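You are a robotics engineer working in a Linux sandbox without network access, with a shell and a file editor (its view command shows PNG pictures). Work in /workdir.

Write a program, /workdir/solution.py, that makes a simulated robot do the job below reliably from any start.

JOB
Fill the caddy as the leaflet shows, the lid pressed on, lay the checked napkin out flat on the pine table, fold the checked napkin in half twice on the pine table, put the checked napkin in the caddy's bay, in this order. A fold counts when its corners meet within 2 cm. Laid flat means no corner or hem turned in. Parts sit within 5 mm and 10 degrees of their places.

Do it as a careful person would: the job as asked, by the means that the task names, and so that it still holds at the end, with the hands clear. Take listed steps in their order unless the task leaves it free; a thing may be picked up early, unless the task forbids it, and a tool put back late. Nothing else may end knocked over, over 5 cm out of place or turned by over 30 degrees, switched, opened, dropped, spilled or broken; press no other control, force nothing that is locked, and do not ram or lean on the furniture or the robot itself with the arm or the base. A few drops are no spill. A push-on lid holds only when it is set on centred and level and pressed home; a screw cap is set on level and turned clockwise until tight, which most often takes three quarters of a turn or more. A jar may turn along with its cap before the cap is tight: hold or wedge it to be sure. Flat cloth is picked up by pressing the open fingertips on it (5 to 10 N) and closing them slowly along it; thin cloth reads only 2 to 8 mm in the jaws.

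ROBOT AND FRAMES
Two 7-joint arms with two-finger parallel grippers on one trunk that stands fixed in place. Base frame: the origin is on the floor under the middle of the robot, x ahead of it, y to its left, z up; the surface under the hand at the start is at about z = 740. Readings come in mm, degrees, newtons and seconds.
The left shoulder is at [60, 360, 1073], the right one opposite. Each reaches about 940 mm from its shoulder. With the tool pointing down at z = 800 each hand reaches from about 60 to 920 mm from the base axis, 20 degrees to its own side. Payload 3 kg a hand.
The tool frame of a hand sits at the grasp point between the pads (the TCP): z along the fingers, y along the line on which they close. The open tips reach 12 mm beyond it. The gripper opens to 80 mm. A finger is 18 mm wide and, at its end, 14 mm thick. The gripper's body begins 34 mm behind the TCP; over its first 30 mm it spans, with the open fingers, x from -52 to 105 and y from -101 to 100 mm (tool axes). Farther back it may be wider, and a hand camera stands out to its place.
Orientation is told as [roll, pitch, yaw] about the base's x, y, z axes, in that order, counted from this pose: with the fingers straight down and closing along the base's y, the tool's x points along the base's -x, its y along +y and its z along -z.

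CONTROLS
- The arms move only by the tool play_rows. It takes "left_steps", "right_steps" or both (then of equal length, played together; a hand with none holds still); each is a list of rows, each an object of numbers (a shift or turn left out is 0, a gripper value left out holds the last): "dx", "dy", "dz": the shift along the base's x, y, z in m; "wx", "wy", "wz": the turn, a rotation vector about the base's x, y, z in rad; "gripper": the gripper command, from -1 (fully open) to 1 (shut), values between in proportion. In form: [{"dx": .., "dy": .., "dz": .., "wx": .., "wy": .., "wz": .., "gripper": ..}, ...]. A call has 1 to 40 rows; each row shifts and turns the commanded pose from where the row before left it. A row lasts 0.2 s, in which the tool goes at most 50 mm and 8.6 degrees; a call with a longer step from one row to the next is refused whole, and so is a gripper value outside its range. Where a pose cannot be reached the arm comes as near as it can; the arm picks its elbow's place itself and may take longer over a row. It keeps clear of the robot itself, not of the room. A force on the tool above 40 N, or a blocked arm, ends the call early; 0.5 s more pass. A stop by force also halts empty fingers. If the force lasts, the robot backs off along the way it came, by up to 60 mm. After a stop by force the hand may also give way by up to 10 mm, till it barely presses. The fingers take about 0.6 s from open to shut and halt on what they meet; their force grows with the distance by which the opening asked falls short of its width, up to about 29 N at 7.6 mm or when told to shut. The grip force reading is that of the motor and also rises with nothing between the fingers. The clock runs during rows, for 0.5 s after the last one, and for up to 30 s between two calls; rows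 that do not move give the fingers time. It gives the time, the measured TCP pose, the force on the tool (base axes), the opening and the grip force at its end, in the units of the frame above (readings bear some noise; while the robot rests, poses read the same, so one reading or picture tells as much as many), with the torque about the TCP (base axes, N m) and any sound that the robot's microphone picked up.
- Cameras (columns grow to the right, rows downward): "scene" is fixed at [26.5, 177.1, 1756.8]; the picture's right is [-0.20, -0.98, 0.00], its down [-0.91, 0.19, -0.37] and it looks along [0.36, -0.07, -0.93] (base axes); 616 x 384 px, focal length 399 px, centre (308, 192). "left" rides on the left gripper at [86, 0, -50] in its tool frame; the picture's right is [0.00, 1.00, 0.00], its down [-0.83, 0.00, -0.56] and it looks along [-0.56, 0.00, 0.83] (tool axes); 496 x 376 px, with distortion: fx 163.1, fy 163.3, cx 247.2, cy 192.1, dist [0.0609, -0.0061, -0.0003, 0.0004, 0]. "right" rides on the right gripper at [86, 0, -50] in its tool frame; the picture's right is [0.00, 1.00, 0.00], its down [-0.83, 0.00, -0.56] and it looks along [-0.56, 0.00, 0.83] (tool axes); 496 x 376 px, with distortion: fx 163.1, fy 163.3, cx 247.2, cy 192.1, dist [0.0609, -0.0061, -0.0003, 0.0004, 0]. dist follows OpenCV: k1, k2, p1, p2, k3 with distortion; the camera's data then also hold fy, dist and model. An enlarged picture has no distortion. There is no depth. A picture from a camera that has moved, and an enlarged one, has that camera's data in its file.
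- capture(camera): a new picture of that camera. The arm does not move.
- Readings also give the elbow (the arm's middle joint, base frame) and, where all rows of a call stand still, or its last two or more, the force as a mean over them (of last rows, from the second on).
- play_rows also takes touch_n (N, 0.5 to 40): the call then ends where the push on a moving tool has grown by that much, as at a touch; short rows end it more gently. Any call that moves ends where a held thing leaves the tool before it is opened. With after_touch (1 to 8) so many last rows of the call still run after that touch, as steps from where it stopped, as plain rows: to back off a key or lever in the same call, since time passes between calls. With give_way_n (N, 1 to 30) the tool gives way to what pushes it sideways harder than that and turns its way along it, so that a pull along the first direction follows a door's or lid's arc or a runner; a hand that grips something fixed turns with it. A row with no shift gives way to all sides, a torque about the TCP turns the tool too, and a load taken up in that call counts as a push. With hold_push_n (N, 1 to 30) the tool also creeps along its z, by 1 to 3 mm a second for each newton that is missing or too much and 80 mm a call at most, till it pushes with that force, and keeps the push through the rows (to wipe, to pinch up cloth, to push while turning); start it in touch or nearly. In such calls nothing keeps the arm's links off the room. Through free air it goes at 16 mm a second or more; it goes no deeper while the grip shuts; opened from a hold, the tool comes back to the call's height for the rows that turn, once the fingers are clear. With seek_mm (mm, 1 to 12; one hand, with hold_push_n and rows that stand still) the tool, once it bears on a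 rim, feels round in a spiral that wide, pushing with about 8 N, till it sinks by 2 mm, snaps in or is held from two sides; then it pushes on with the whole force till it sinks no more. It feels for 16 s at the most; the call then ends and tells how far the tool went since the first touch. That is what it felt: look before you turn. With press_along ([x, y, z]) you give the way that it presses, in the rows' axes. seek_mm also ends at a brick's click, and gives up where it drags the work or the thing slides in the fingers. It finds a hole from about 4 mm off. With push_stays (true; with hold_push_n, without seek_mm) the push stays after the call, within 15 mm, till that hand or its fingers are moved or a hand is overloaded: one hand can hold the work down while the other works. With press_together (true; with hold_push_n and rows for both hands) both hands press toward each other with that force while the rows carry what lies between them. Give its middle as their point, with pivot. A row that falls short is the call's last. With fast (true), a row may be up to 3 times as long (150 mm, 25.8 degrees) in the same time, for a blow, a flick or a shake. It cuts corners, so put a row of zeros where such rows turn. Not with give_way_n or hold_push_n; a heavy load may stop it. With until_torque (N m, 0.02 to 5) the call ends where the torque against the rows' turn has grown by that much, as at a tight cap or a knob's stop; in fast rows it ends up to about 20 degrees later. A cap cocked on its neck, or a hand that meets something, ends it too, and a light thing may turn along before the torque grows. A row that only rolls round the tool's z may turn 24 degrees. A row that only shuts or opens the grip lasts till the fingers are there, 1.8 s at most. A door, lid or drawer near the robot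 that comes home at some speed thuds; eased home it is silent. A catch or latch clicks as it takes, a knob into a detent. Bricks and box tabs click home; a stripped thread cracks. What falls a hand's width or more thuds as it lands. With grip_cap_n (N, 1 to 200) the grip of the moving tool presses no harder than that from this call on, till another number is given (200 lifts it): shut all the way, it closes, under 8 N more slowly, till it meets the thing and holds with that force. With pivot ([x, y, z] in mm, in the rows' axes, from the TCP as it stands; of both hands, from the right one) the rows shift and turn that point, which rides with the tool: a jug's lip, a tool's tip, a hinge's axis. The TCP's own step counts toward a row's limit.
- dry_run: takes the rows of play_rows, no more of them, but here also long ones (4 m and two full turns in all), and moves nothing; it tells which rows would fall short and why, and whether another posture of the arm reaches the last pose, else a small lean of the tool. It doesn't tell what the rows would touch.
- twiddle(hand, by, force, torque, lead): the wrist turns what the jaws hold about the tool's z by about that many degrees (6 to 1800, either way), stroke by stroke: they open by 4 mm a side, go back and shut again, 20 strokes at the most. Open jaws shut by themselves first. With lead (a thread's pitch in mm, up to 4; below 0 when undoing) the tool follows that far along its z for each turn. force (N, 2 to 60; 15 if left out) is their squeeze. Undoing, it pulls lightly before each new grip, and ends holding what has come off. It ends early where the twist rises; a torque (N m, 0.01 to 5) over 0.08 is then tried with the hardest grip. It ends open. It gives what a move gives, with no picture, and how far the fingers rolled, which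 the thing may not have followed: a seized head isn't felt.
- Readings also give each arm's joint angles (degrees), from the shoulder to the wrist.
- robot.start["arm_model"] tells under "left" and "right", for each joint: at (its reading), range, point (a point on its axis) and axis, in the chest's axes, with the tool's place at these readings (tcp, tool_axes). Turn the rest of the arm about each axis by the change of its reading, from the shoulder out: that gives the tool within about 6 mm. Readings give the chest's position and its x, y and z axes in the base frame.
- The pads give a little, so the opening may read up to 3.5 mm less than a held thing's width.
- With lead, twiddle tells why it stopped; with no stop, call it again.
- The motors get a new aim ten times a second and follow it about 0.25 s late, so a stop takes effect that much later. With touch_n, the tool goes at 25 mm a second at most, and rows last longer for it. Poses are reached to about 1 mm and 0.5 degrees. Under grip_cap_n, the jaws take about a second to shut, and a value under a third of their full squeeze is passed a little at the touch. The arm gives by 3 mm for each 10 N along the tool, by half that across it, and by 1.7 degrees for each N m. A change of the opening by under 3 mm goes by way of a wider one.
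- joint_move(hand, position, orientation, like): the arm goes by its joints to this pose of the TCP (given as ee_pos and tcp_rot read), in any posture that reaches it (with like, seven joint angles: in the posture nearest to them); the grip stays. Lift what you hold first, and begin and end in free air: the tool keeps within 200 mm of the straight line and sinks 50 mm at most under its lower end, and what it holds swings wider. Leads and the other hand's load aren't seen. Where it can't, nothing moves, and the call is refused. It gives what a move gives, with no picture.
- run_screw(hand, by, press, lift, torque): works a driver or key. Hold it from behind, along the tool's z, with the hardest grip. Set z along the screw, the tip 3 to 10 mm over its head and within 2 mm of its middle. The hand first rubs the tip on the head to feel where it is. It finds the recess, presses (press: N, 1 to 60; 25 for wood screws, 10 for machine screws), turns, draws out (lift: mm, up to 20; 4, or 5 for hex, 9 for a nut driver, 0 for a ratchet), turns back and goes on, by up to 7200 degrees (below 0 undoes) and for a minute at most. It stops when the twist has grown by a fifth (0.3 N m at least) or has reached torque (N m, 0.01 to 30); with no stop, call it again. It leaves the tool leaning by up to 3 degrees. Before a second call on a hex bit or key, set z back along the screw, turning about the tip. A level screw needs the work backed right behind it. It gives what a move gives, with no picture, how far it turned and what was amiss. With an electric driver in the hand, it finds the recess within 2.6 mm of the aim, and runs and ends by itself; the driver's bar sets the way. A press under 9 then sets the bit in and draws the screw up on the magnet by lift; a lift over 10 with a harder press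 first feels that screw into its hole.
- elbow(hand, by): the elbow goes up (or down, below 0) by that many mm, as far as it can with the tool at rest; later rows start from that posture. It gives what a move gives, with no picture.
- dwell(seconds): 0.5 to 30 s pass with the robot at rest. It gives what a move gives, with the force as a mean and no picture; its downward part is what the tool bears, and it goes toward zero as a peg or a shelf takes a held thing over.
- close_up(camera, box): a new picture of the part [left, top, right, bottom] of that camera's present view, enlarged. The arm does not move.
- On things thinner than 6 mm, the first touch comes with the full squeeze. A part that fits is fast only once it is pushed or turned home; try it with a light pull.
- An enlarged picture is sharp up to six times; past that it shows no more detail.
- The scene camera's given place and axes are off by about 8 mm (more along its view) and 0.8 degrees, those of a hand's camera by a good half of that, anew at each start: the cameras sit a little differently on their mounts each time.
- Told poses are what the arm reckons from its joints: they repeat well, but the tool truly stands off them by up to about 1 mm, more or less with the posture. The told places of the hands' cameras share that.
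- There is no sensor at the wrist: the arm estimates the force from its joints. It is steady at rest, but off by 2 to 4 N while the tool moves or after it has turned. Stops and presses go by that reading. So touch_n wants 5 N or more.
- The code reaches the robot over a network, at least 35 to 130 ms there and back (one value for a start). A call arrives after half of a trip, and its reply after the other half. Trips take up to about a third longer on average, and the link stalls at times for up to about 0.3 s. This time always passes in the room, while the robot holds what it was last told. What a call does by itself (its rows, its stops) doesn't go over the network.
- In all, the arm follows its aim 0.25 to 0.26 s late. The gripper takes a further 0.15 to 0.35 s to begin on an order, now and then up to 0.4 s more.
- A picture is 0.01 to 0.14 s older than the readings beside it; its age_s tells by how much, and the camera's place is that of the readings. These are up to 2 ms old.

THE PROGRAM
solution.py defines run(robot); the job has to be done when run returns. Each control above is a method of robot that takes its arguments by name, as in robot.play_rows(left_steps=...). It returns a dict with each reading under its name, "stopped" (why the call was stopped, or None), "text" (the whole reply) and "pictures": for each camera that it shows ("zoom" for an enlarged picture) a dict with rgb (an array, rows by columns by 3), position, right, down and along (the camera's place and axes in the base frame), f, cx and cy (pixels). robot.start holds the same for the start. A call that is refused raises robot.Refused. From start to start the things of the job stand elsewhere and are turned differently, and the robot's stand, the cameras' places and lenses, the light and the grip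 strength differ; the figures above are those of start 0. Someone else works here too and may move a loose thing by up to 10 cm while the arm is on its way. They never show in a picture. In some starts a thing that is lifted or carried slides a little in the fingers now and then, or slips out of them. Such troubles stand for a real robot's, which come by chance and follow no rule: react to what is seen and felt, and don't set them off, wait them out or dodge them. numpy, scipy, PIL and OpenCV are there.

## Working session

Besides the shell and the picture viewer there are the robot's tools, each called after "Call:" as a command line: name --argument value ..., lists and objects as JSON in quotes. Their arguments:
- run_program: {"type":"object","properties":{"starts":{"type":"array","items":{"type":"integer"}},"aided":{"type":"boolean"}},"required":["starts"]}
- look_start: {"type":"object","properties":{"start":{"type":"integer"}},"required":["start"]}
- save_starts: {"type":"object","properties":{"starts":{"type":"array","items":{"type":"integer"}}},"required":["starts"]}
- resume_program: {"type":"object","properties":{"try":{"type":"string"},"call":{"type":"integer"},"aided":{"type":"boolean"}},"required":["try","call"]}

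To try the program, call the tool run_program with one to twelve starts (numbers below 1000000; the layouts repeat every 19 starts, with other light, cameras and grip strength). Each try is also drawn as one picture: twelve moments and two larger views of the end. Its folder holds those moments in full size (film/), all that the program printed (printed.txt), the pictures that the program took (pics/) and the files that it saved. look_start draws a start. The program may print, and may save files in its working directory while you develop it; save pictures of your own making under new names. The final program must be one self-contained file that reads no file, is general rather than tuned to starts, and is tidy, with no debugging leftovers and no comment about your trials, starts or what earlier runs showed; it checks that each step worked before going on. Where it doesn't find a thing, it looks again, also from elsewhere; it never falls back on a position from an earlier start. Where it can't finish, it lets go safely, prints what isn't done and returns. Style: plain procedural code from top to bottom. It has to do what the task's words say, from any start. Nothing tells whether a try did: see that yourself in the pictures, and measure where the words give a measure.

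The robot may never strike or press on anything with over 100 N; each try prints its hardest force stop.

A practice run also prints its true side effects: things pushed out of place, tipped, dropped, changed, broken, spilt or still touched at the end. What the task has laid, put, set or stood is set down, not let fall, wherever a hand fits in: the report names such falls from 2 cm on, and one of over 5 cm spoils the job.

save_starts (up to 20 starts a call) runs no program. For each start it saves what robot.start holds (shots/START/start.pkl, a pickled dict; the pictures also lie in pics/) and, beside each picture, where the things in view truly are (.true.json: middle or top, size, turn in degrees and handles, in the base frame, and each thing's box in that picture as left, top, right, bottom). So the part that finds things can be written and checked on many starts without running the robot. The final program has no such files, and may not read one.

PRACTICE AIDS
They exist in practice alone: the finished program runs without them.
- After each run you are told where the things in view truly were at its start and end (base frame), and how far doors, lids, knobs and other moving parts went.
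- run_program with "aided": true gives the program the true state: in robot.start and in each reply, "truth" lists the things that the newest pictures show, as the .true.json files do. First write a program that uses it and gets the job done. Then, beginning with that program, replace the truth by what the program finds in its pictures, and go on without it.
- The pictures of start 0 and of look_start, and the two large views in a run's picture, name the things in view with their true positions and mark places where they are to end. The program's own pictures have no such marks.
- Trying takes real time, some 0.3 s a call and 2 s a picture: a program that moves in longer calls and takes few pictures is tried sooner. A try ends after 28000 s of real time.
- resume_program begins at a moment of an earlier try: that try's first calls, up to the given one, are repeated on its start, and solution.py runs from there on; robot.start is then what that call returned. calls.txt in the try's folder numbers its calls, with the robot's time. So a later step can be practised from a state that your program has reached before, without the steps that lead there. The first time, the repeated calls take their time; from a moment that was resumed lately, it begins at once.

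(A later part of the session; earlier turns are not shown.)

```bash
cd /workdir && ls && ls f && cat mk.sh && cat f/05_debug.py f/10_base.py f/20_motion.py f/30_cam.py
```

```text
b.sh
dev.py
f
kin.py
m.py
mk.sh
mm.py
pics
runs
sheet.py
shots
solution.py
src
start0
t1.py
t10.py
t11.py
t2.py
t3.py
t4.py
t5.py
t6.py
t7.py
t8.py
t9.py
util.py
v
05_debug.py
10_base.py
20_motion.py
30_cam.py
40_caddy_vis.py
50_parts_vis.py
60_fill.py
90_main.py
#!/bin/bash
# mk.sh [main file] : dev build;  mk.sh final : without the #D lines
cd /workdir
if [ "$1" = final ]; then cat f/[1-9]*.py | grep -v '#D$' > solution.py
else cat f/10_base.py f/05_debug.py f/[2-8]*.py ${1:-f/90_main.py} > solution.py; fi
python3 -c "import solution" && wc -l solution.py; date
import time  #D
def log(*a):  #D
    with open('log.txt', 'a') as f: print('%6.1f' % state['reading']['t'], *[str(np.round(np.array(x, float), 2).tolist()).replace(' ', '') if isinstance(x, (np.ndarray, float, np.floating)) else x for x in a], file=f)  #D
def note(control, reply):  #D
    state['n'] = state.get('n', 0) + 1  #D
    if 'truth' in reply: state.setdefault('truth', {}).update({t['name']: t for t in reply['truth']})  #D
    if control == 'dry_run':  #D
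        if any('fall short' in k for k in reply): log('   dry', reply['text'][:200].replace('\n', ' '))  #D
    elif control != 'close_up':  #D
        extra = {k: v for k, v in reply.items() if not k.startswith(('left_', 'right_', 'chest')) and 'joints allow' not in k and k not in ('t', 'text', 'pictures', 'truth', 'stopped')}  #D
        s = ' '.join('%s%s%s F%s g%s' % (h[0].upper(), reply[h + '_ee_pos'], reply[h + '_tcp_rot'], reply[h + '_contact_force'], reply[h + '_finger_gap']) for h in ('left', 'right') if np.abs(np.subtract(state.get('was' + h, 0), reply[h + '_ee_pos'] + [reply[h + '_finger_gap']])).max() > 0.9)  #D
        for h in ('left', 'right'): state['was' + h] = reply[h + '_ee_pos'] + [reply[h + '_finger_gap']]  #D
        log('   #%d' % state['n'], s.replace(', ', ','), (reply['stopped'] or '').split(';')[0].replace('stopped in ', '').replace('the force on the tool', 'force')[:110], extra or '')  #D
def keep(tag, **data):  #D
    import pickle; state['kept'] = state.get('kept', 0) + 1  #D
    def slim(x): return {k: slim(v) for k, v in x.items() if k != 'colour'} if isinstance(x, dict) else [slim(v) for v in x] if isinstance(x, list) else x  #D
    pickle.dump(slim(dict(data, state={k: v for k, v in state.items() if k not in ('robot', 'reading')})), open('k%02d_%s.pkl' % (state['kept'], tag), 'wb'))  #D
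"""Fill the supper caddy, then spread the checked napkin, fold it twice and lay it in the caddy's bay."""
import cv2
import numpy as np
from scipy.optimize import least_squares
from scipy.spatial.transform import Rotation

# Lengths are in mm and angles in degrees, in the base frame.
TABLE = 740.0
UP = np.array([0.0, 0.0, 1.0])
FINGERS_DOWN = np.diag([-1.0, 1.0, -1.0])
CAMERA_ON_TOOL = np.array([86.0, 0.0, -50.0])
SHOULDER = {'left': np.array([60.0, 360.0]), 'right': np.array([60.0, -360.0])}
HANDS = ('left', 'right')

# What the program has learnt so far: the last reading, the cameras' mounts, the caddy's place and so on.
state = {}


# ---------------------------------------------------------------- geometry

def unit(v):
    return np.asarray(v, float) / np.linalg.norm(v)


def heading(v):
    return float(np.degrees(np.arctan2(v[1], v[0])))


def toward(angle):
    return np.array([np.cos(np.radians(angle)), np.sin(np.radians(angle))])


def wrap(angle, period=360.0):
    return (angle + period / 2) % period - period / 2


def at_height(points, z):
    points = np.asarray(points, float)[..., :2]
    return np.concatenate([points, np.broadcast_to(z, points.shape[:-1])[..., None]], -1)


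def turn(axis, angle):
    return Rotation.from_rotvec(unit(axis) * np.radians(angle)).as_matrix()


def tool(yaw=0.0, pitch=0.0, roll=0.0):
    return Rotation.from_euler('xyz', [roll, pitch, yaw], degrees=True).as_matrix() @ FINGERS_DOWN


# ---------------------------------------------------------------- moving

class GiveUp(Exception):
    """A step of the job cannot be finished."""


def call(control, **arguments):
    reply = getattr(state['robot'], control)(**arguments)
    if 'left_ee_pos' in reply:
        state['reading'] = reply
    note(control, reply)  #D
    return reply


def position(hand):
    return np.array(state['reading'][hand + '_ee_pos'], float)


def orientation(hand):
    return tool(*state['reading'][hand + '_tcp_rot'][::-1])


def opening(hand):
    return state['reading'][hand + '_finger_gap']


def bearing(hand, point):
    """The direction from the hand's shoulder to a point: the yaw at which its wrist is at ease there."""
    return heading(np.asarray(point)[:2] - SHOULDER[hand])


def row(shift=(0, 0, 0), spin=(0, 0, 0), gap=None):
    values = dict(zip(('dx', 'dy', 'dz', 'wx', 'wy', 'wz'), map(float, [*np.divide(shift, 1000), *spin])))
    return values if gap is None else dict(values, gripper=float(np.clip(1 - gap / 40, -1, 1)))


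def rows_through(legs, step, spin):
    """Rows for each hand. A leg maps hands to (place, orientation, gap); what is left out or None stays."""
    hands = sorted({hand for leg in legs for hand in leg})
    poses = {hand: (position(hand), orientation(hand)) for hand in hands}
    rows = {hand: [] for hand in hands}
    for leg in legs:
        changes = {}
        for hand in hands:
            place, turned, gap = (*leg.get(hand, ()), None, None, None)[:3]
            place = poses[hand][0] if place is None else np.asarray(place, float)
            turned = poses[hand][1] if turned is None else turned
            changes[hand] = (place - poses[hand][0], Rotation.from_matrix(turned @ poses[hand][1].T).as_rotvec(), gap)
            poses[hand] = (place, turned)
        count = max(max(np.linalg.norm(shift) / step, np.degrees(np.linalg.norm(twist)) / spin)
                    for shift, twist, _ in changes.values())
        count = max(1, int(np.ceil(count)))
        for hand, (shift, twist, gap) in changes.items():
            rows[hand] += [row(shift / count, twist / count, gap)] * count
    return rows, poses


def go(legs, step=45.0, spin=8.4, **options):
    """Move through the legs; tells whether the hands arrived."""
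    rows, poses = rows_through(legs, step, spin)
    for first in range(0, max(map(len, rows.values())), 40):
        if call('play_rows', **{hand + '_steps': rows[hand][first:first + 40] for hand in rows}, **options)['stopped']:
            return False
    return all(np.linalg.norm(position(hand) - place) < 8 and np.trace(turned @ orientation(hand).T) > 2.99
               for hand, (place, turned) in poses.items())


def move(hand, place=None, turned=None, gap=None, **options):
    return go([{hand: (place, turned, gap)}], **options)


def in_reach(legs):
    """Whether a dry run gets through these legs."""
    rows, _ = rows_through(legs, 400.0, 60.0)
    try:
        reply = call('dry_run', **{hand + '_steps': steps for hand, steps in rows.items()})
    except state['robot'].Refused:
        return False
    return not any('fall short' in key for key in reply)


def reach_strain(hand, place, turned):
    """How far the wrist would be from where the arm holds it with ease; 0 well within reach."""
    wrist = place - 210 * turned[:, 2]
    stretch = np.linalg.norm(wrist - at_height(SHOULDER[hand], 1073.0))
    roll = wrap(heading(turned[:, 1]) - 90 - bearing(hand, wrist) - 45)
    return max(0, 330 - stretch, stretch - 770) + 3 * max(0, abs(roll) - 135)


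def way_to(hand, place, turned, gap=None, clear=TABLE + 110):
    """Legs to a pose: up to a clear height, across with the wrist turning the way that it can, and down."""
    here, now = position(hand), orientation(hand)
    legs = [{hand: (at_height(here, clear),)}] if here[2] < clear - 5 else []
    start, end = at_height(here, max(here[2], clear)), at_height(place, max(place[2], clear))
    rolls = [wrap(heading(axes[:, 1]) - 90 - bearing(hand, point) - 45) + bearing(hand, point) + 45
             for point, axes in ((here, now), (place, turned))]
    if abs(rolls[1] - rolls[0]) > 120:
        legs.append({hand: ((start + end) / 2, tool(np.mean(rolls)))})
    legs.append({hand: (end, turned, gap)})
    return legs + ([{hand: (place,)}] if end[2] > place[2] else [])


def set_gap(hands, gap):
    call('play_rows', **{hand + '_steps': [row(gap=gap), row()] for hand in hands})


def park(hand):
    side = 1 if hand == 'left' else -1
    go(way_to(hand, np.array([400.0, 520.0 * side, 1030.0]), tool(10 * side), clear=TABLE + 160))


# ---------------------------------------------------------------- pictures

def as_view(picture, hand):
    """A picture as logarithms of its colours, with the camera's told place."""
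    colour = np.log(cv2.GaussianBlur(picture['rgb'].astype(np.float32), (0, 0), 0.7) + 8)
    return {'hand': hand, 'colour': colour, 'focus': picture['f'], 'centre': np.array([picture['cx'], picture['cy']]),
            'told': (np.array(picture['position'], float),
                     np.array([picture['right'], picture['down'], picture['along']], float)),
            'rgb': picture['rgb'],  #D
            }


def camera_pose(view, mount=None):
    """The camera's place and axes, corrected by how it sits on its mount (a shift and a turn)."""
    mount = state['mount'][view['hand']] if mount is None else mount
    place, axes = view['told']
    return place + mount[:3] @ axes, Rotation.from_rotvec(mount[3:], degrees=True).as_matrix() @ axes


def project(view, points):
    place, axes = camera_pose(view)
    local = (np.asarray(points, float) - place) @ axes.T
    return view['centre'] + view['focus'] * local[..., :2] / np.maximum(local[..., 2:], 1.0)


def rays(view, pixels, mount=None):
    place, axes = camera_pose(view, mount)
    return place, at_height((pixels - view['centre']) / view['focus'], 1.0) @ axes


def on_plane(view, pixels, z, mount=None):
    place, way = rays(view, pixels, mount)
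    return place + way * ((z - place[2]) / way[..., 2])[..., None]


def sample(view, pixels, image=None):
    """The picture's values at these pixels, and which of the pixels lie inside it."""
    image = view['colour'] if image is None else image
    grid = (pixels - 0.5).astype(np.float32).reshape(pixels.shape[0], -1, 2)
    values = cv2.remap(image, grid, None, cv2.INTER_LINEAR, borderMode=cv2.BORDER_REPLICATE)
    inside = (pixels > 1).all(-1) & (pixels[..., 0] < image.shape[1] - 1) & (pixels[..., 1] < image.shape[0] - 1)
    return values.reshape(pixels.shape[:-1] + image.shape[2:]), inside


def floor_grid(low, high, cell):
    """Points of a map whose rows run along x and whose columns run along y."""
    return np.stack(np.meshgrid(np.arange(low[0], high[0], cell), np.arange(low[1], high[1], cell), indexing='ij'), -1)


def tints(colour):
    """How much redder than green, and how much greener than blue."""
    return colour[..., 0] - colour[..., 1], colour[..., 1] - colour[..., 2]


def ramp(value, low, high):
    """0 at low, 1 at high, and in proportion between them."""
    return np.clip((value - low) / (high - low), 0, 1)


def likeness(colour, hand):
    """How grey, how red and how yellow a colour is, each from 0 to 1, judged against the table's wood."""
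    red, yellow = tints(colour - state['wood'][hand])
    return (ramp(yellow, -0.12, -0.2) * ramp(red, 0.1, 0.0), ramp(red, 0.25, 0.5),
            ramp(yellow - 1.3 * red, 0.1, 0.2) * ramp(yellow, -0.3, -0.2))


def find_edges(view, points, normals, reach, weights=(1.0, 0.0, 0.0)):
    """Pixels of the clearest colour step within reach of each point, along its normal, and the steps' heights."""
    offsets = np.arange(-reach - 1.5, reach + 1.6, 0.25)
    pixels = project(view, points[:, None] + normals[:, None] * offsets[:, None])
    colour, inside = sample(view, pixels)
    channels = np.stack([np.exp(colour).mean(-1) / np.exp(colour).mean((1, 2))[:, None], *tints(colour)], -1)
    step = np.linalg.norm((channels[:, 8:] - channels[:, :-8]) * weights, axis=-1)
    best = np.argmax(step * (1 - 0.5 * (offsets[4:-4] / (reach + 1)) ** 2), 1)
    index = np.arange(len(points))
    sound = inside.all(1) & (best > 0) & (best < step.shape[1] - 1)
    return pixels[index, best + 4], step[index, best] * sound


def wide_view(hand):
    """All that the hand's camera sees clear of the fingers."""
    return as_view(call('close_up', camera=hand, box=[70, 0, 426, 270])['pictures']['zoom'], hand)


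def close_view(hand, point, radius):
    """An enlarged picture of a ball round the point."""
    lens = state['robot'].start['pictures'][hand]
    turned = orientation(hand)
    right, down, along = (turned @ np.array([[0, 1, 0], [-0.83, 0, -0.56], [-0.56, 0, 0.83]]).T).T
    way = point - position(hand) - turned @ CAMERA_ON_TOOL
    depth = max(way @ along, 30.0)
    size = np.array([248.0, 188.0])
    half = size * np.clip(1.15 * lens['f'] * radius * np.linalg.norm(way) / depth ** 2 / 188, 0.17, 0.72)
    middle = np.clip(np.array([lens['cx'], lens['cy']]) + lens['f'] * np.array([way @ right, way @ down]) / depth,
                     half, 2 * size - half)
    box = [int(value) for value in (*(middle - half), *(middle + half))]
    return as_view(call('close_up', camera=hand, box=box)['pictures']['zoom'], hand)


def viewpoint(hand, point, yaw, distance, slant):
    """A pose, in reach if there is one, from which the camera sees the point slanting so far from straight down."""
    poses = []
    for swing in (0, 15, -15, 30, -30):
        eye = point + distance * (np.cos(np.radians(slant)) * UP - np.sin(np.radians(slant)) * at_height(toward(yaw + swing), 0))
        for pitch in np.array([0, 10, -10, 20]) + 25 - slant:
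            turned = tool(yaw + swing, pitch)
            place = eye - turned @ CAMERA_ON_TOOL
            poses.append((reach_strain(hand, place, turned) + 0.01 * len(poses), place, turned))
    return min(poses, key=lambda pose: pose[0])[1:]
```

```bash
cd /workdir && cat f/40_caddy_vis.py f/50_parts_vis.py
```

```text
# ---------------------------------------------------------------- finding the caddy

# In the caddy's own axes: the first runs from the wells to the bay, the second along the row of wells.
CADDY_HALF = np.array([147.0, 111.0])
WELL_TOP = TABLE + 22
BAY = np.array([36.0, 0.0])
WELLS = {'salt': (-111.0, -79.0, 17.2), 'pepper': (-111.0, -28.0, 17.2), 'chili': (-111.0, 23.0, 17.2),
         'pot': (-111.0, 76.0, 22.2)}


def from_frame(points, frame):
    """From the axes of something that lies at frame = (x, y, turn) to the base frame."""
    return frame[:2] + np.asarray(points, float) @ np.array([toward(frame[2]), toward(frame[2] + 90)])


def to_frame(points, frame):
    return (np.asarray(points, float)[..., :2] - frame[:2]) @ np.array([toward(frame[2]), toward(frame[2] + 90)]).T


def well_block_outline(wells):
    """Points on the top edges of the block of wells and on the rims of these wells, with their normals."""
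    outline = [((-CADDY_HALF[0], t), (-1, 0)) for t in range(-104, 105, 5)]
    outline += [((t, side * CADDY_HALF[1]), (0, side)) for side in (-1, 1) for t in range(-142, -84, 4)]
    outline += [(WELLS[name][:2] + WELLS[name][2] * toward(angle), toward(angle))
                for name in wells for angle in range(0, 360, 12)]
    return np.array(outline, float).transpose(1, 0, 2)


def spot_caddy(view, near=None):
    """The caddy's rough place (x, y, turn) by its red-brown wood and dark wells, and how well they match."""
    cell = 4.0
    middle = np.array([550.0, camera_pose(view)[0][1]]) if near is None else near[:2]
    half = 550 if near is None else 300
    grid = floor_grid(middle - half, middle + half, cell)
    colour, inside = sample(view, project(view, at_height(grid, WELL_TOP)))
    red, yellow = tints(colour)
    brown = red - yellow - np.percentile((red - yellow)[inside], 30)
    brown = np.where(inside, np.clip(brown / 0.1 - 1.8, -1, 1) * (brown < 0.7), 0).astype(np.float32)
    light = colour[..., 0]
    dark = np.where(inside, np.clip((cv2.blur(light, (15, 15)) - light) / 0.25, -1, 1), 0).astype(np.float32)
    patch = floor_grid((-192, -192), (193, 193), cell)
    best = (None, -1.0)
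    for angle in np.arange(0, 360, 3) if near is None else near[2] + np.arange(-30, 31, 2):
        local = to_frame(patch, np.array([0.0, 0.0, angle]))
        edge = (np.abs(local) - CADDY_HALF).max(-1)
        rim = np.min([np.linalg.norm(local - well[:2], axis=-1) - well[2] for well in WELLS.values()], 0)
        score = 0
        for image, inner, outer in ((brown, edge < 0, (edge > 0) & (edge < 14)), (dark, rim < 0, (rim > 0) & (rim < 8))):
            template = (inner / inner.sum() - outer / outer.sum()).astype(np.float32)
            score = score + cv2.filter2D(image, -1, template, borderType=cv2.BORDER_CONSTANT) / 4
        cell_at = np.unravel_index(np.argmax(score), score.shape)
        if score[cell_at] > best[1]:
            best = (np.append(grid[cell_at], angle), score[cell_at])
    return best


def fit_caddy(views, guesses, wells=tuple(WELLS), calibrate=False):
    """Refine the caddy's place on its edges, from a guess for each view; with calibrate, the cameras' mounts too.

    Also gives the least share of the outline that any view shows where it should be."""
    points, normals = well_block_outline(wells)
    hands = sorted({view['hand'] for view in views}) if calibrate else []

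    def misfits(x, found):
        mounts = dict(state['mount'], **dict(zip(hands, x[3:].reshape(-1, 6))))
        seen = [to_frame(on_plane(view, pixels, WELL_TOP, mounts[view['hand']]), x) for view, (pixels, _) in zip(views, found)]
        return [((there - points) * normals).sum(1)[clear] for there, (_, clear) in zip(seen, found)]

    def cost(x, found):
        return np.concatenate(misfits(x, found) + [(x[3:].reshape(-1, 6) / [4, 4, 4, 0.4, 0.4, 0.4]).ravel()])

    x = np.concatenate([guesses[0]] + [state['mount'][hand] for hand in hands])
    for reach in (7, 5, 3, 2):
        found = []
        for view, guess in zip(views, guesses):
            pixels, step = find_edges(view, at_height(from_frame(points, guess), WELL_TOP),
                                      at_height(from_frame(normals, guess) - guess[:2], 0.0), reach, (1.0, 1.5, 1.5))
            found.append((pixels, step > 0.08))
        if min(clear.sum() for _, clear in found) < 20:
            return x[:3], 0.0
        x = least_squares(cost, x, args=(found,), loss='soft_l1' if reach > 5 else 'cauchy', f_scale=reach / 4, max_nfev=20).x
        state['mount'].update(zip(hands, x[3:].reshape(-1, 6)))
        guesses = [x[:3]] * len(views)
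    return x[:3], min(np.sum(np.abs(misfit) < 1.0) for misfit in misfits(x, found)) / len(points)


def wood_colour(views, caddy):
    """The table's colour, from a strip round the caddy."""
    strip = floor_grid(-CADDY_HALF - 45, CADDY_HALF + 45, 6.0).reshape(1, -1, 2)
    strip = at_height(from_frame(strip[:, (np.abs(strip[0]) - CADDY_HALF).max(1) > 15], caddy), TABLE)
    colour = np.concatenate([values[inside] for values, inside in (sample(view, project(view, strip)) for view in views)])
    red, yellow = np.median(tints(colour), 1)
    return np.median(colour[:, 1]) + np.array([red, 0, -yellow])


# ---------------------------------------------------------------- finding the parts

# A part's pose is the middle of its base and its axis. Its shape is a cylinder (radius, lower end, upper end), its
# whole height, and a ring that shows on top (radius, height): the cap's dome, the butter, the knob.
SHAKERS = ('salt', 'pepper', 'chili')
CYLINDER = dict.fromkeys(SHAKERS, (15.9, 2.0, 61.0)) | {'pot': (21.0, 1.5, 41.7), 'lid': (24.4, 0.8, 11.0)}
HEIGHT = dict.fromkeys(SHAKERS, 64.0) | {'pot': 42.0, 'lid': 27.0}
RING = dict.fromkeys(SHAKERS, (15.9, 60.5)) | {'pot': (18.0, 41.0), 'lid': (8.0, 25.0)}
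BOARD = 12.0


def dot(a, b):
    return (a * b).sum(-1, keepdims=True)


def part_outline(name, base, axis, eye, sunk=0.0):
    """For each pose, as the eye sees it: the outline and the top ring with their ways outward, and the flank."""
    radius, low, high = CYLINDER[name]
    low = max(low, sunk)
    base, axis = base[:, None], axis[:, None]
    rise = dot(eye - base, axis)
    near = eye - base - rise * axis
    away = np.sqrt(dot(near, near)) + 1e-6
    near = near / away
    side = np.cross(axis, near)
    graze = np.arccos(np.minimum(radius / away, 1))
    share = np.linspace(-0.95, 0.95, 20)[:, None]

    def spoke(angle):
        return np.cos(angle) * near + np.sin(angle) * side

    points, outward = [], []
    for height, sign in ((low, -1), (high, 1)):
        arc = spoke(np.where(sign * (rise - height) > 0, np.pi + share * (np.pi - graze), share * graze))
        points += [base + height * axis + radius * arc,
                   base + (low + (share + 1) / 2 * (high - low)) * axis + radius * spoke(sign * graze)]
        outward += [arc + sign * axis, spoke(sign * graze + 0 * share)]
    points.append(base + RING[name][1] * axis + RING[name][0] * spoke(np.pi * share))
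    outward.append(spoke(np.pi * share) - np.cos(np.pi * share) * axis)
    flank = base + radius * spoke(0.6 * graze * share) + (low + np.resize([0.15, 0.35, 0.55], (20, 1)) * (high - low)) * axis
    return np.stack(points, 1), np.stack(outward, 1), flank


def part_likeness(name, view, colour):
    grey, red, yellow = likeness(colour, view['hand'])
    if name in SHAKERS:
        return np.maximum(grey, red) if name == 'chili' else grey
    return np.maximum(yellow, 0.6 * grey * (colour.min(-1) > 5.2))


def part_scores(views, name, base, axis, margin, sunk=0.0):
    """How well each pose of the part agrees with the views, from 0 to 1: its edges, its top and its flank's colour."""
    shape, seen, colour, weight = np.zeros((4, len(base)))
    for view in views:
        eye = camera_pose(view)[0]
        points, outward, flank = part_outline(name, base, axis, eye, sunk)
        pixels = project(view, points)
        inner, inside = sample(view, project(view, points - margin * outward))
        if not inside.any():
            continue
        outer, _ = sample(view, project(view, points + margin * outward))
        length = np.linalg.norm(np.gradient(pixels, axis=2), axis=-1) + 1e-6
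        length[:, :4] *= 0.65 / length[:, :4].sum((1, 2), keepdims=True)
        length[:, 4] *= 0.35 / length[:, 4].sum(1, keepdims=True)
        length *= inside
        share = length.sum((1, 2))
        difference = np.stack([(inner - outer).mean(-1), *(2 * tint for tint in tints(inner - outer))], -1)
        step = np.tanh(np.linalg.norm(difference, axis=-1) / 0.35)
        contrast = part_likeness(name, view, inner) - part_likeness(name, view, outer)
        crown = (base + RING[name][1] * axis)[:, None]
        crown = crown + (points[:, 4] - crown) * np.resize([0.3, 0.75, 0.55], (20, 1)) + axis[:, None]
        top = sample(view, project(view, crown))[0]
        body = sample(view, project(view, flank))[0]
        if name in SHAKERS:
            contrast[:, 4] = likeness(inner[:, 4], view['hand'])[0] - likeness(outer[:, 4], view['hand'])[0]
            top = likeness(top, view['hand'])[0].mean(1) ** 2
            grey, red, _ = likeness(body, view['hand'])
            beside = sample(view, project(view, points[:, :4] + 8 * outward[:, :4]))[0]
            light = body[..., 1].mean(1) - np.median(beside[..., 1], (1, 2))
            own = red.mean(1) if name == 'chili' else (1 - red.mean(1)) ** 3 * ramp(light, *((-0.45, -0.1) if name == 'salt' else (0.0, -0.35)))
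            state['light'] = light  #D
        else:
            contrast[:, 4] = step[:, 4]
            top, own = part_likeness(name, view, top).mean(1), part_likeness(name, view, body).mean(1)
        aslant = share ** 4 * ramp(dot(eye - base, axis)[:, 0] / np.linalg.norm(eye - base, axis=1), 0.97, 0.88)
        shape += (length * (0.55 * step + 0.45 * contrast)).sum((1, 2)) * (0.4 + 0.6 * top)
        seen, colour, weight = seen + share, colour + aslant * own, weight + aslant
    return shape / np.maximum(seen, min(len(views), 1.5)) * (0.4 + 0.6 * (colour + 0.07) / (weight + 0.1))


def fit_pose(views, name, base, axis, spread, lean, finest, sunk=0.0):
    """The best pose near the given one, by a search that narrows round its best tries; and its score."""
    random = np.random.default_rng(1)
    mean, scatter = np.zeros(6), np.diag(np.append(np.broadcast_to(spread, 3), [np.radians(lean)] * 3) ** 2)
    for margin in np.geomspace(max(0.7 * np.max(spread), finest), finest, 11):
        tries = random.multivariate_normal(mean, scatter, 110)
        axes = axis + np.cross(tries[:, 3:], axis)
        axes /= np.sqrt(dot(axes, axes))
        bases = base + CYLINDER[name][2] * 0.7 * (axis - axes) + tries[:, :3]
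        best = np.argsort(-part_scores(views, name, bases, axes, margin, sunk))[:15]
        scatter = 0.35 * scatter + 0.65 * (tries[best] - mean).T @ (tries[best] - mean) / len(best)
        mean = tries[best].mean(0)
    base, axis = bases[best].mean(0), unit(axes[best].mean(0))
    return base, axis, part_scores(views, name, base[None], axis[None], max(finest, 1.5), sunk)[0]


def fit_part(views, name, base, axis, spread, finest):
    """Like fit_pose, but a part counts as upright unless a leaning pose fits clearly better."""
    free = fit_pose(views, name, base, axis, spread, 2 * spread, finest)
    if min(axis[2], free[1][2]) < 0.7:
        return free
    level = fit_pose(views, name, base + 0.7 * CYLINDER[name][2] * (axis - UP), UP, spread, 0.0, finest)
    return free if free[1][2] < np.cos(np.radians(9)) and free[2] > level[2] + 0.02 else level


def part_candidates(views, name, grid):
    """The likeliest few poses of the part on this map, standing or lying, with their scores."""
    radius, _, high = CYLINDER[name]

    def peaks(z, count):
        layers = [sample(view, project(view, at_height(grid, z))) for view in views]
        like = np.array([part_likeness('salt' if name in SHAKERS and z > TABLE + 40 else name, view, colour) * inside
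                         for view, (colour, inside) in zip(views, layers)])
        like = (like.sum(0) / np.maximum(sum(inside for _, inside in layers), 1)).astype(np.float32)
        solid = cv2.blur(like, (5, 5)) ** 2 - 0.6 * cv2.blur(like, (19, 19))
        best = (solid == cv2.dilate(solid, np.ones((3, 3)))) & (solid > 0.1)
        spots = grid[best][np.argsort(-solid[best])[:count]]
        return (spots[:, None] + floor_grid((-4, -4), (5, 5), 4.0).reshape(-1, 2)).reshape(-1, 2)

    seeds = [(at_height(peaks(z + high, 20), z), UP) for z in TABLE + np.array([0, BOARD, 2 * BOARD])]
    if name != 'lid':
        spots = at_height(peaks(TABLE + radius + 4, 16), TABLE + radius + 4)
        seeds += [(spots[::2] - along * high * axis, axis) for along in (0.35, 0.7)
                  for axis in at_height(toward(np.arange(0, 360, 30)).T, 0.0)]
    bases = np.concatenate([base for base, _ in seeds])
    axes = np.concatenate([np.broadcast_to(axis, base.shape) for base, axis in seeds])
    scores = part_scores(views, name, bases, axes, 4.0) if len(bases) else np.zeros(1)
    fits = []
    while len(fits) < 3 and scores.max() > max([0.15] + [0.55 * fit[2] for fit in fits]):
        best = np.argmax(scores)
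        fits.append(fit_part(views, name, bases[best], axes[best], 5.0, 1.5))
        scores[(np.linalg.norm(bases - bases[best], axis=1) < 30) & (axes @ axes[best] > 0.5)] = 0
    return fits


def middle_of(name, base, axis):
    return base + axis * HEIGHT[name] / 2


def spot_parts(views, names, around, taken):
    """Poses of the named parts, each place going to the part that fits it best."""
    grid = floor_grid((225, around[1] - 480), around[:2] + [280, 480], 4.0)
    fits = [(score, name, base, axis) for name in names for base, axis, score in part_candidates(views, name, grid)]
    found, taken = {}, list(taken)
    for score, name, base, axis in sorted(fits, key=lambda fit: -fit[0]):
        middle = middle_of(name, base, axis)
        log('   cand', name, base, axis, score)  #D
        if score > 0.3 and name not in found and all(np.linalg.norm((middle - place)[:2]) > 26 for place in taken):
            found[name] = (base, axis)
            taken.append(middle)
    return found
```

```bash
cd /workdir && cat f/60_fill.py f/90_main.py dev.py mm.py m.py t10.py t11.py
```

```text
# ---------------------------------------------------------------- filling the caddy

WELL_FLOOR = TABLE + 6
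GRIP_HEIGHT = dict.fromkeys(SHAKERS, 50.0) | {'pot': 37.0, 'lid': 26.0}
GRIP_WIDTH = dict.fromkeys(SHAKERS, 32.0) | {'pot': 42.0, 'lid': 13.0}


def wells_middle():
    return at_height(from_frame([WELLS['pot'][0], 0.0], state['caddy']), WELL_TOP)


def find_caddy(hand):
    """Look for the caddy from above, from one place after another."""
    for eye in ((460, -110, 1100), (460, 130, 1100), (460, -330, 1100), (640, -110, 1110)):
        turned = tool(0, 20 if eye[0] < 600 else 0)
        go(way_to(hand, eye - turned @ CAMERA_ON_TOOL, turned, 80))
        caddy, match = spot_caddy(wide_view(hand))
        log('spot caddy', caddy, match)  #D
        if match > 0.38:
            state['caddy'] = caddy
            return
    raise GiveUp('the caddy was not found')


def calibrate(hand):
    """See the wells from three sides, and fit both the caddy's place and how the camera sits on its mount."""
    for _ in range(3):
        middle, views = wells_middle(), []
        sides = ((-55, 230, 25), (10, 170, 12), (95, 210, 25)) if hand == 'right' else ((-45, 260, 35), (5, 230, 35), (55, 260, 40))
        for swing, distance, slant in sides:
            go(way_to(hand, *viewpoint(hand, middle, bearing(hand, middle) + swing, distance, slant), 80))
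            views.append(close_view(hand, middle, 125))
        guesses = [spot_caddy(view, state['caddy'])[0] for view in views]
        caddy, share = fit_caddy(views, guesses, free_wells(), calibrate=True)
        log('calibrated', hand, caddy, share, state['mount'][hand])  #D
        keep('cal', views=views)  #D
        if share > 0.4:
            state['caddy'], state['wood'][hand] = caddy, wood_colour(views, caddy)
            return
        state['mount'][hand] = np.zeros(6)
        find_caddy(hand)
    raise GiveUp(f'the {hand} camera could not be set right on the caddy')


def free_wells():
    return tuple(name for name in WELLS if name not in state['placed'])


def survey(hand, reach_out):
    """Find all parts that are not yet in the caddy, from three places in a row."""
    views = []
    middle = state['caddy'][:2]
    for side in sorted((-190, 0, 190), key=lambda side: side * (middle[1] - position(hand)[1])):
        eye = np.array([max(middle[0] + reach_out, 340), middle[1] + side, 1080])
        turned = tool(0, 15 if reach_out < 0 else 5)
        go(way_to(hand, eye - turned @ CAMERA_ON_TOOL, turned, 80))
        for box in ([0, 20, 290, 240], [206, 20, 496, 240]):
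            views.append(as_view(call('close_up', camera=hand, box=box)['pictures']['zoom'], hand))
    keep('survey', views=views)  #D
    taken = [seat(name) for name in state['placed']]
    state['loose'] = {}
    for name in SHAPES:
        if name not in state['placed']:
            base, axis, score = spot_part(views, name, middle, taken)
            log('survey', name, base, axis, score)  #D
            if score > 0.5:
                state['loose'][name] = (base, axis)
    state['survey'] = views


def seat(name):
    """Where the part's base belongs."""
    if name == 'lid':
        return seat('pot') + (SHAPES['pot'][3] - 8) * UP
    return at_height(from_frame(WELLS[name][:2], state['caddy']), WELL_FLOOR)


def inspect(hand, name, base, axis):
    """Look at a part closely from two sides; gives the views and the part's pose and score."""
    middle, views = base + axis * SHAPES[name][3] / 2, []
    facing = bearing(hand, middle)
    for swing in sorted((-40, 40), key=lambda swing: abs(wrap(facing + swing - heading(orientation(hand)[:, 1]) + 90))):
        go(way_to(hand, *viewpoint(hand, middle, facing + swing, 215, 33), 80))
        views.append(close_view(hand, middle, 62))
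    base, axis, score = fit_part(views, name, base, axis, 5.0, 8.0, 0.6)
    log('inspect', name, base, axis, score)  #D
    keep('insp', views=views, name=name, base=base, axis=axis)  #D
    return views, base, axis, score


def hand_points(gap):
    """Points on the fingers and under the gripper's body, in the tool's axes."""
    fingers = [(x, side * (gap / 2 + out * (14 + (12 - z) / 4)), z)
               for x in (-9, 0, 9) for side in (-1, 1) for out in (0, 0.5, 1) for z in (12, 0, -12, -24)]
    body = [(x, y, z) for x in np.linspace(-52, 105, 12) for y in np.linspace(-101, 101, 15) for z in (-34, -64)]
    return np.array(fingers + body)


def clearance(points, ignore):
    """The least distance from these points to the table, the board's height, the caddy and the other parts."""
    local = to_frame(points, state['caddy'])
    beside = (np.abs(local) - CADDY_HALF).max(1)
    wall = np.abs((np.abs(local - BAY) - 107.5).max(1)) - 3.5
    block = np.maximum(beside, local[:, 0] + 75)
    gaps = [points[:, 2] - TABLE - BOARD + 8, np.maximum(wall, points[:, 2] - TABLE - 30), np.maximum(block, points[:, 2] - WELL_TOP)]
    parts = state['loose'] | {name: (seat(name), UP) for name in state['placed']}
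    for name, (base, axis) in parts.items():
        if name not in ignore:
            rise = (points - base) @ axis
            away = np.linalg.norm(points - base - rise[:, None] * axis, axis=1)
            gaps.append(np.maximum(away - SHAPES[name][0], np.abs(rise - SHAPES[name][3] / 2) - SHAPES[name][3] / 2))
    return np.min(gaps)


def cloth_under(points):
    """The share of these places that the survey shows covered by the napkin's red checks."""
    shares = []
    for view in state['survey']:
        colour, inside = sample(view, project(view, at_height(points, TABLE + 20)[None]))
        if inside.all():
            shares.append(likeness(colour, view['hand'])[1].mean())
    return min(shares, default=0.0)


def hand_poses(hand, name, base, axis, leans, gap):
    """Ways to hold the part at this pose that are clear and in reach, the best first: (place, orientation, lean)."""
    place = base + GRIP_HEIGHT[name] * axis
    upright = Rotation.align_vectors([axis], [UP])[0].as_matrix()
    points, poses = hand_points(gap), []
    for lean in leans:
        for yaw in range(0, 360, 10):
            turned = upright @ tool(yaw, lean)
            spots = place + points @ turned.T
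            room = clearance(spots, {name, 'pot'} if name == 'lid' and 'pot' in state['placed'] else {name})
            if room > 1 and turned[2, 2] < -0.2:
                ease = abs(wrap(heading(turned[:, 1]) - 90 - bearing(hand, place)))
                cost = (2 * reach_strain(hand, place, turned) + 1.5 * abs(lean) + 0.1 * ease + 4 * max(0, 12 - room)
                        + 60 * cloth_under(spots[:72]))
                poses.append((cost, place, turned, lean))
    for _, place, turned, lean in sorted(poses, key=lambda pose: pose[0])[:25]:
        if in_reach(way_to(hand, place + 70 * UP, turned) + [{hand: (place - 4 * UP,)}]):
            yield place, turned, lean


def holds(hand, name):
    return abs(opening(hand) - GRIP_WIDTH[name] + 1) < 4


def pick_part(hand, name):
    """Take the part from where it was seen; gives how far the tool leans from its axis, or None if that failed."""
    views, base, axis, score = inspect(hand, name, *state['loose'].pop(name))
    if score < 0.55:
        return None
    if axis[2] > np.cos(np.radians(8)):
        base, axis, score = fit_part(views, name, base + (axis - UP) * SHAPES[name][2] / 2, UP, 1.5, 0.0, 0.6)
    gap = GRIP_WIDTH[name] + 22
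    leans = (0, 10, -10, 20, -20, 30, -30, 40, -40) if axis[2] > 0.6 else (75, -75, 65, -65)
    place, turned, lean = next(hand_poses(hand, name, base, axis, leans, gap), (None,) * 3)
    if place is None:
        return None
    back = -turned[:, 2]
    if not go(way_to(hand, place + (SHAPES[name][3] - GRIP_HEIGHT[name] + 32) * back, turned, 80)):
        return None
    views.append(close_view(hand, base + axis * SHAPES[name][3] / 2, 50))
    if part_scores(views[-1:], name, base[None], axis[None], 2.5)[0] < 0.45:
        log('moved?', part_scores(views[-1:], name, base[None], axis[None], 2.5)[0])  #D
        return None
    base, axis, score = fit_part(views, name, base, axis, 1.5, 0.0 if axis[2] > 0.9999 else 2.0, 0.6)
    log('final', name, base, axis, score, 'lean', lean)  #D
    keep('fin', views=views, name=name, base=base, axis=axis)  #D
    place = base + GRIP_HEIGHT[name] * axis
    if go([{hand: (None, None, gap)}, {hand: (place + 25 * back, turned)}], step=12) and move(hand, place, turned, touch_n=8):
        set_gap([hand], 0)
        if holds(hand, name):
            state['held'] = ((base - position(hand)) @ orientation(hand), axis @ orientation(hand))
            return lean
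    set_gap([hand], gap)
    move(hand, position(hand) + 60 * back, step=20)
    return None


def carry_height(name, start, end):
    """How high the held part's base must be to pass over all that lies between two places."""
    top = TABLE + 30 if name != 'lid' else WELL_FLOOR + SHAPES['pot'][3]
    way = np.linspace(start[:2], end[:2], 30)
    for other, (base, _) in (state['loose'] | {other: (seat(other), UP) for other in state['placed']}).items():
        if np.linalg.norm(way - base[:2], axis=1).min() < 65:
            top = max(top, base[2] + SHAPES[other][3])
    return top + 12


def recheck_caddy(hand):
    """Confirm the caddy's place from where the hand is; tells whether it is known."""
    view = close_view(hand, wells_middle(), 130)
    caddy, share = fit_caddy([view], [state['caddy']], free_wells())
    log('recheck', caddy - state['caddy'], share)  #D
    keep('re', views=[view])  #D
    if share > 0.25:
        state['caddy'] = caddy
    return share > 0.25


def seat_part(hand, name, lean):
    """Carry the held part to its seat and set it in; tells whether it went in as deep as it should."""
    place, turned, _ = next(hand_poses(hand, name, seat(name), UP, (lean,), GRIP_WIDTH[name] + 10), (None,) * 3)
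    if place is None:
        return False
    height = carry_height(name, position(hand), place) + GRIP_HEIGHT[name]
    move(hand, at_height(position(hand), height), step=20)
    if not go(way_to(hand, at_height(place, height), turned, clear=height), step=30) or not holds(hand, name):
        return False
    recheck_caddy(hand)
    keep('held', views=[close_view(hand, position(hand) - 25 * UP, 50)], name=name, pose=(position(hand), orientation(hand)))  #D
    place = seat(name) - turned @ state['held'][0]
    depth = 8 if name == 'lid' else WELL_TOP - WELL_FLOOR
    move(hand, place + (depth + 6) * UP, turned, step=20)
    move(hand, place + (depth + 5) * UP, turned)
    log('aim', place)  #D
    move(hand, place - 4 * UP, turned, touch_n=7)
    if name == 'lid' or position(hand)[2] > place[2] + 4:
        call('play_rows', **{hand + '_steps': [row()] * 5}, hold_push_n=25 if name == 'lid' else 10, seek_mm=4, press_along=[0, 0, -1])
        log(state['reading']['text'][-300:])  #D
    done = position(hand)[2] < place[2] + 4
    log('seated', name, position(hand) - place)  #D
    set_gap([hand], GRIP_WIDTH[name] + 10)
    move(hand, position(hand) - 50 * orientation(hand)[:, 2], step=20)
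    return done


def fill_caddy():
    hand = 'right'
    for name in SHAPES:
        for attempt in range(3):
            if name not in state['loose']:
                survey(hand, -160 if attempt < 2 else 60)
            lean = pick_part(hand, name) if name in state['loose'] else None
            if lean is not None:
                seat_part(hand, name, lean)
                state['placed'].append(name)
                inspect(hand, name, seat(name), UP); log('   seat', seat(name))  #D
                break


def run(robot):
    state.update(robot=robot, reading=robot.start, placed=[], loose={}, wood={},
                 mount={hand: np.zeros(6) for hand in HANDS})
    try:
        park('left')
        find_caddy('right')
        calibrate('right')
        fill_caddy()
    except GiveUp as reason:
        print('Not done:', reason)
import glob,json,os,sys,time,pickle
import numpy as np,cv2
from util import load,sheet,truth
np.set_printoptions(precision=2,suppress=True,linewidth=200)
def use(*names):
    g=sys._getframe(1).f_globals
    for f in sorted(glob.glob('/workdir/f/*.py')):
        if not names or any(os.path.basename(f).startswith(n) for n in names): exec(compile(open(f).read(),f,'exec'),g)
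def zooms(run): return sorted(glob.glob(run+'/pics/*zoom.png'))
def runs(p): return sorted(glob.glob(f'runs/{p}*'),key=lambda r:(r.split('_')[0],int(r.split('start')[1].split('_')[0])))
def num(run): return int(run.split('start')[1].split('_')[0])
def kept(run,tag): return sorted(glob.glob(f'{run}/k*_{tag}.pkl'))
def restore(f,state):
    d=pickle.load(open(f,'rb')); state.clear(); state.update(d['state'])
    for v in d.get('views',[])+state.get('survey',[]): v['colour']=np.log(cv2.GaussianBlur(v['rgb'].astype(np.float32),(0,0),0.7)+8)
    return d
N={'salt':'salt shaker','pepper':'pepper shaker','chili':'chili shaker','pot':'butter pot','lid':'butter pot lid'}
import sys,cv2,glob,numpy as np,os
# usage: mm.py runprefix cols width idx...   (idx: python index into the list of pics, or a glob)
runs=sorted(glob.glob(f'runs/{sys.argv[1]}*'),key=lambda r:(r.split('_')[0],int(r.split('start')[1].split('_')[0])))
cols=int(sys.argv[2]); W=int(sys.argv[3]); H=int(W*float(os.environ.get('A',0.76)))
ims=[]
for run in runs:
  al=[f for f in sorted(glob.glob(run+'/pics/*.png')) if '/000_' not in f]
  fs=[]
  for a in sys.argv[4:]:
    try: fs.append(al[int(a)])
    except ValueError: fs+=sorted(glob.glob(f'{run}/{a}'))
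    except IndexError: pass
  for f in fs:
    im=cv2.imread(f); s=min(W/im.shape[1],H/im.shape[0]); im=cv2.resize(im,None,fx=s,fy=s,interpolation=cv2.INTER_AREA if s<1 else cv2.INTER_CUBIC)
    o=np.zeros((H,W,3),np.uint8); o[:min(H,im.shape[0]),:min(W,im.shape[1])]=im[:H,:W]
    cv2.putText(o,run.split('start')[1]+':'+os.path.basename(f)[:-4],(3,16),0,0.55,(0,255,0),2); ims.append(o)
while len(ims)%cols: ims.append(ims[0]*0)
cv2.imwrite(os.environ.get('O','v/a.png'),np.vstack([np.hstack(ims[i:i+cols]) for i in range(0,len(ims),cols)]))
import sys,cv2,glob,numpy as np,os
# usage: m.py run cols width pics...
run=sys.argv[1]
run=sorted(glob.glob('runs/*'))[-1] if run=='last' else (glob.glob(f'runs/{run}*')[0])
cols=int(sys.argv[2]); W=int(sys.argv[3]); H=int(W*0.76)
fs=[]
for a in sys.argv[4:]:
    fs+=sorted(glob.glob(f'{run}/{a}') or glob.glob(f'{run}/pics/{a}*.png'))
if not sys.argv[4:]: fs=[f for f in sorted(glob.glob(run+'/pics/*.png')) if '/000_' not in f]
ims=[]
for f in fs:
    im=cv2.imread(f); s=min(W/im.shape[1],H/im.shape[0]); im=cv2.resize(im,None,fx=s,fy=s,interpolation=cv2.INTER_AREA if s<1 else cv2.INTER_CUBIC)
    o=np.zeros((H,W,3),np.uint8); o[:min(H,im.shape[0]),:min(W,im.shape[1])]=im[:H,:W]
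    cv2.putText(o,os.path.basename(f)[:-4],(3,16),0,0.55,(0,255,0),2); ims.append(o)
while len(ims)%cols: ims.append(ims[0]*0)
cv2.imwrite('v/a.png',np.vstack([np.hstack(ims[i:i+cols]) for i in range(0,len(ims),cols)]))
print(run,len(fs))
from t7 import *
for run in runs(sys.argv[1]):
    d=restore(kept(run,'survey')[0],state); T=truth(num(run)); LOG.clear(); t=time.time()
    F=spot_parts(d['views'],list(N),state['caddy'],[]); out=''
    for n in N:
        c=np.array(T[N[n]]['centre']); mine=[l for l in LOG if l[1]==n]
        good=[l[4] for l in mine if np.linalg.norm(middle_of(n,l[2],l[3])-c)<12]; bad=[l[4] for l in mine if np.linalg.norm(middle_of(n,l[2],l[3])-c)>=25]
        out+=' | %s %4.0f t%2.0f/%2.0f %.2f %.2f'%(n[:3],*((np.linalg.norm(middle_of(n,*F[n])-c),np.degrees(np.arccos(F[n][1][2]))) if n in F else (-1,-1)),T[N[n]]['tilt'],max(good+[0]),max(bad+[0]))
    print('%2d'%num(run),out,round(time.time()-t,1))
from t7 import *
for run in runs(sys.argv[1]):
    T=truth(num(run)); out=''; done=set()
    for f in kept(run,'insp'):
        d=restore(f,state); n=d['name']; c=np.array(T[N[n]]['centre'])
        if n in done or np.linalg.norm(middle_of(n,d['base'],d['axis'])-c)>20: continue
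        done.add(n); a0=d['axis'] if T[N[n]]['tilt']>5 else UP
        b,a,s=fit_part(d['views'],n,c-a0*HEIGHT[n]/2+[3,-3,2],a0,5,0.6)
        one=[part_scores([v],n,b[None],a[None],2.0)[0] for v in d['views']]
        off=max(fit_part(d['views'],n,b+o,a,5,0.6)[2] for o in ([50,0,0],[0,50,0]))
        out+=' | %s %4.1f %4.1f %4.1f t%2.0f/%2.0f %.2f %.2f %.2f'%(n[:3],*(middle_of(n,b,a)-c),np.degrees(np.arccos(a[2])),T[N[n]]['tilt'],s,min(one),off)
    print('%2d'%num(run),out)
```

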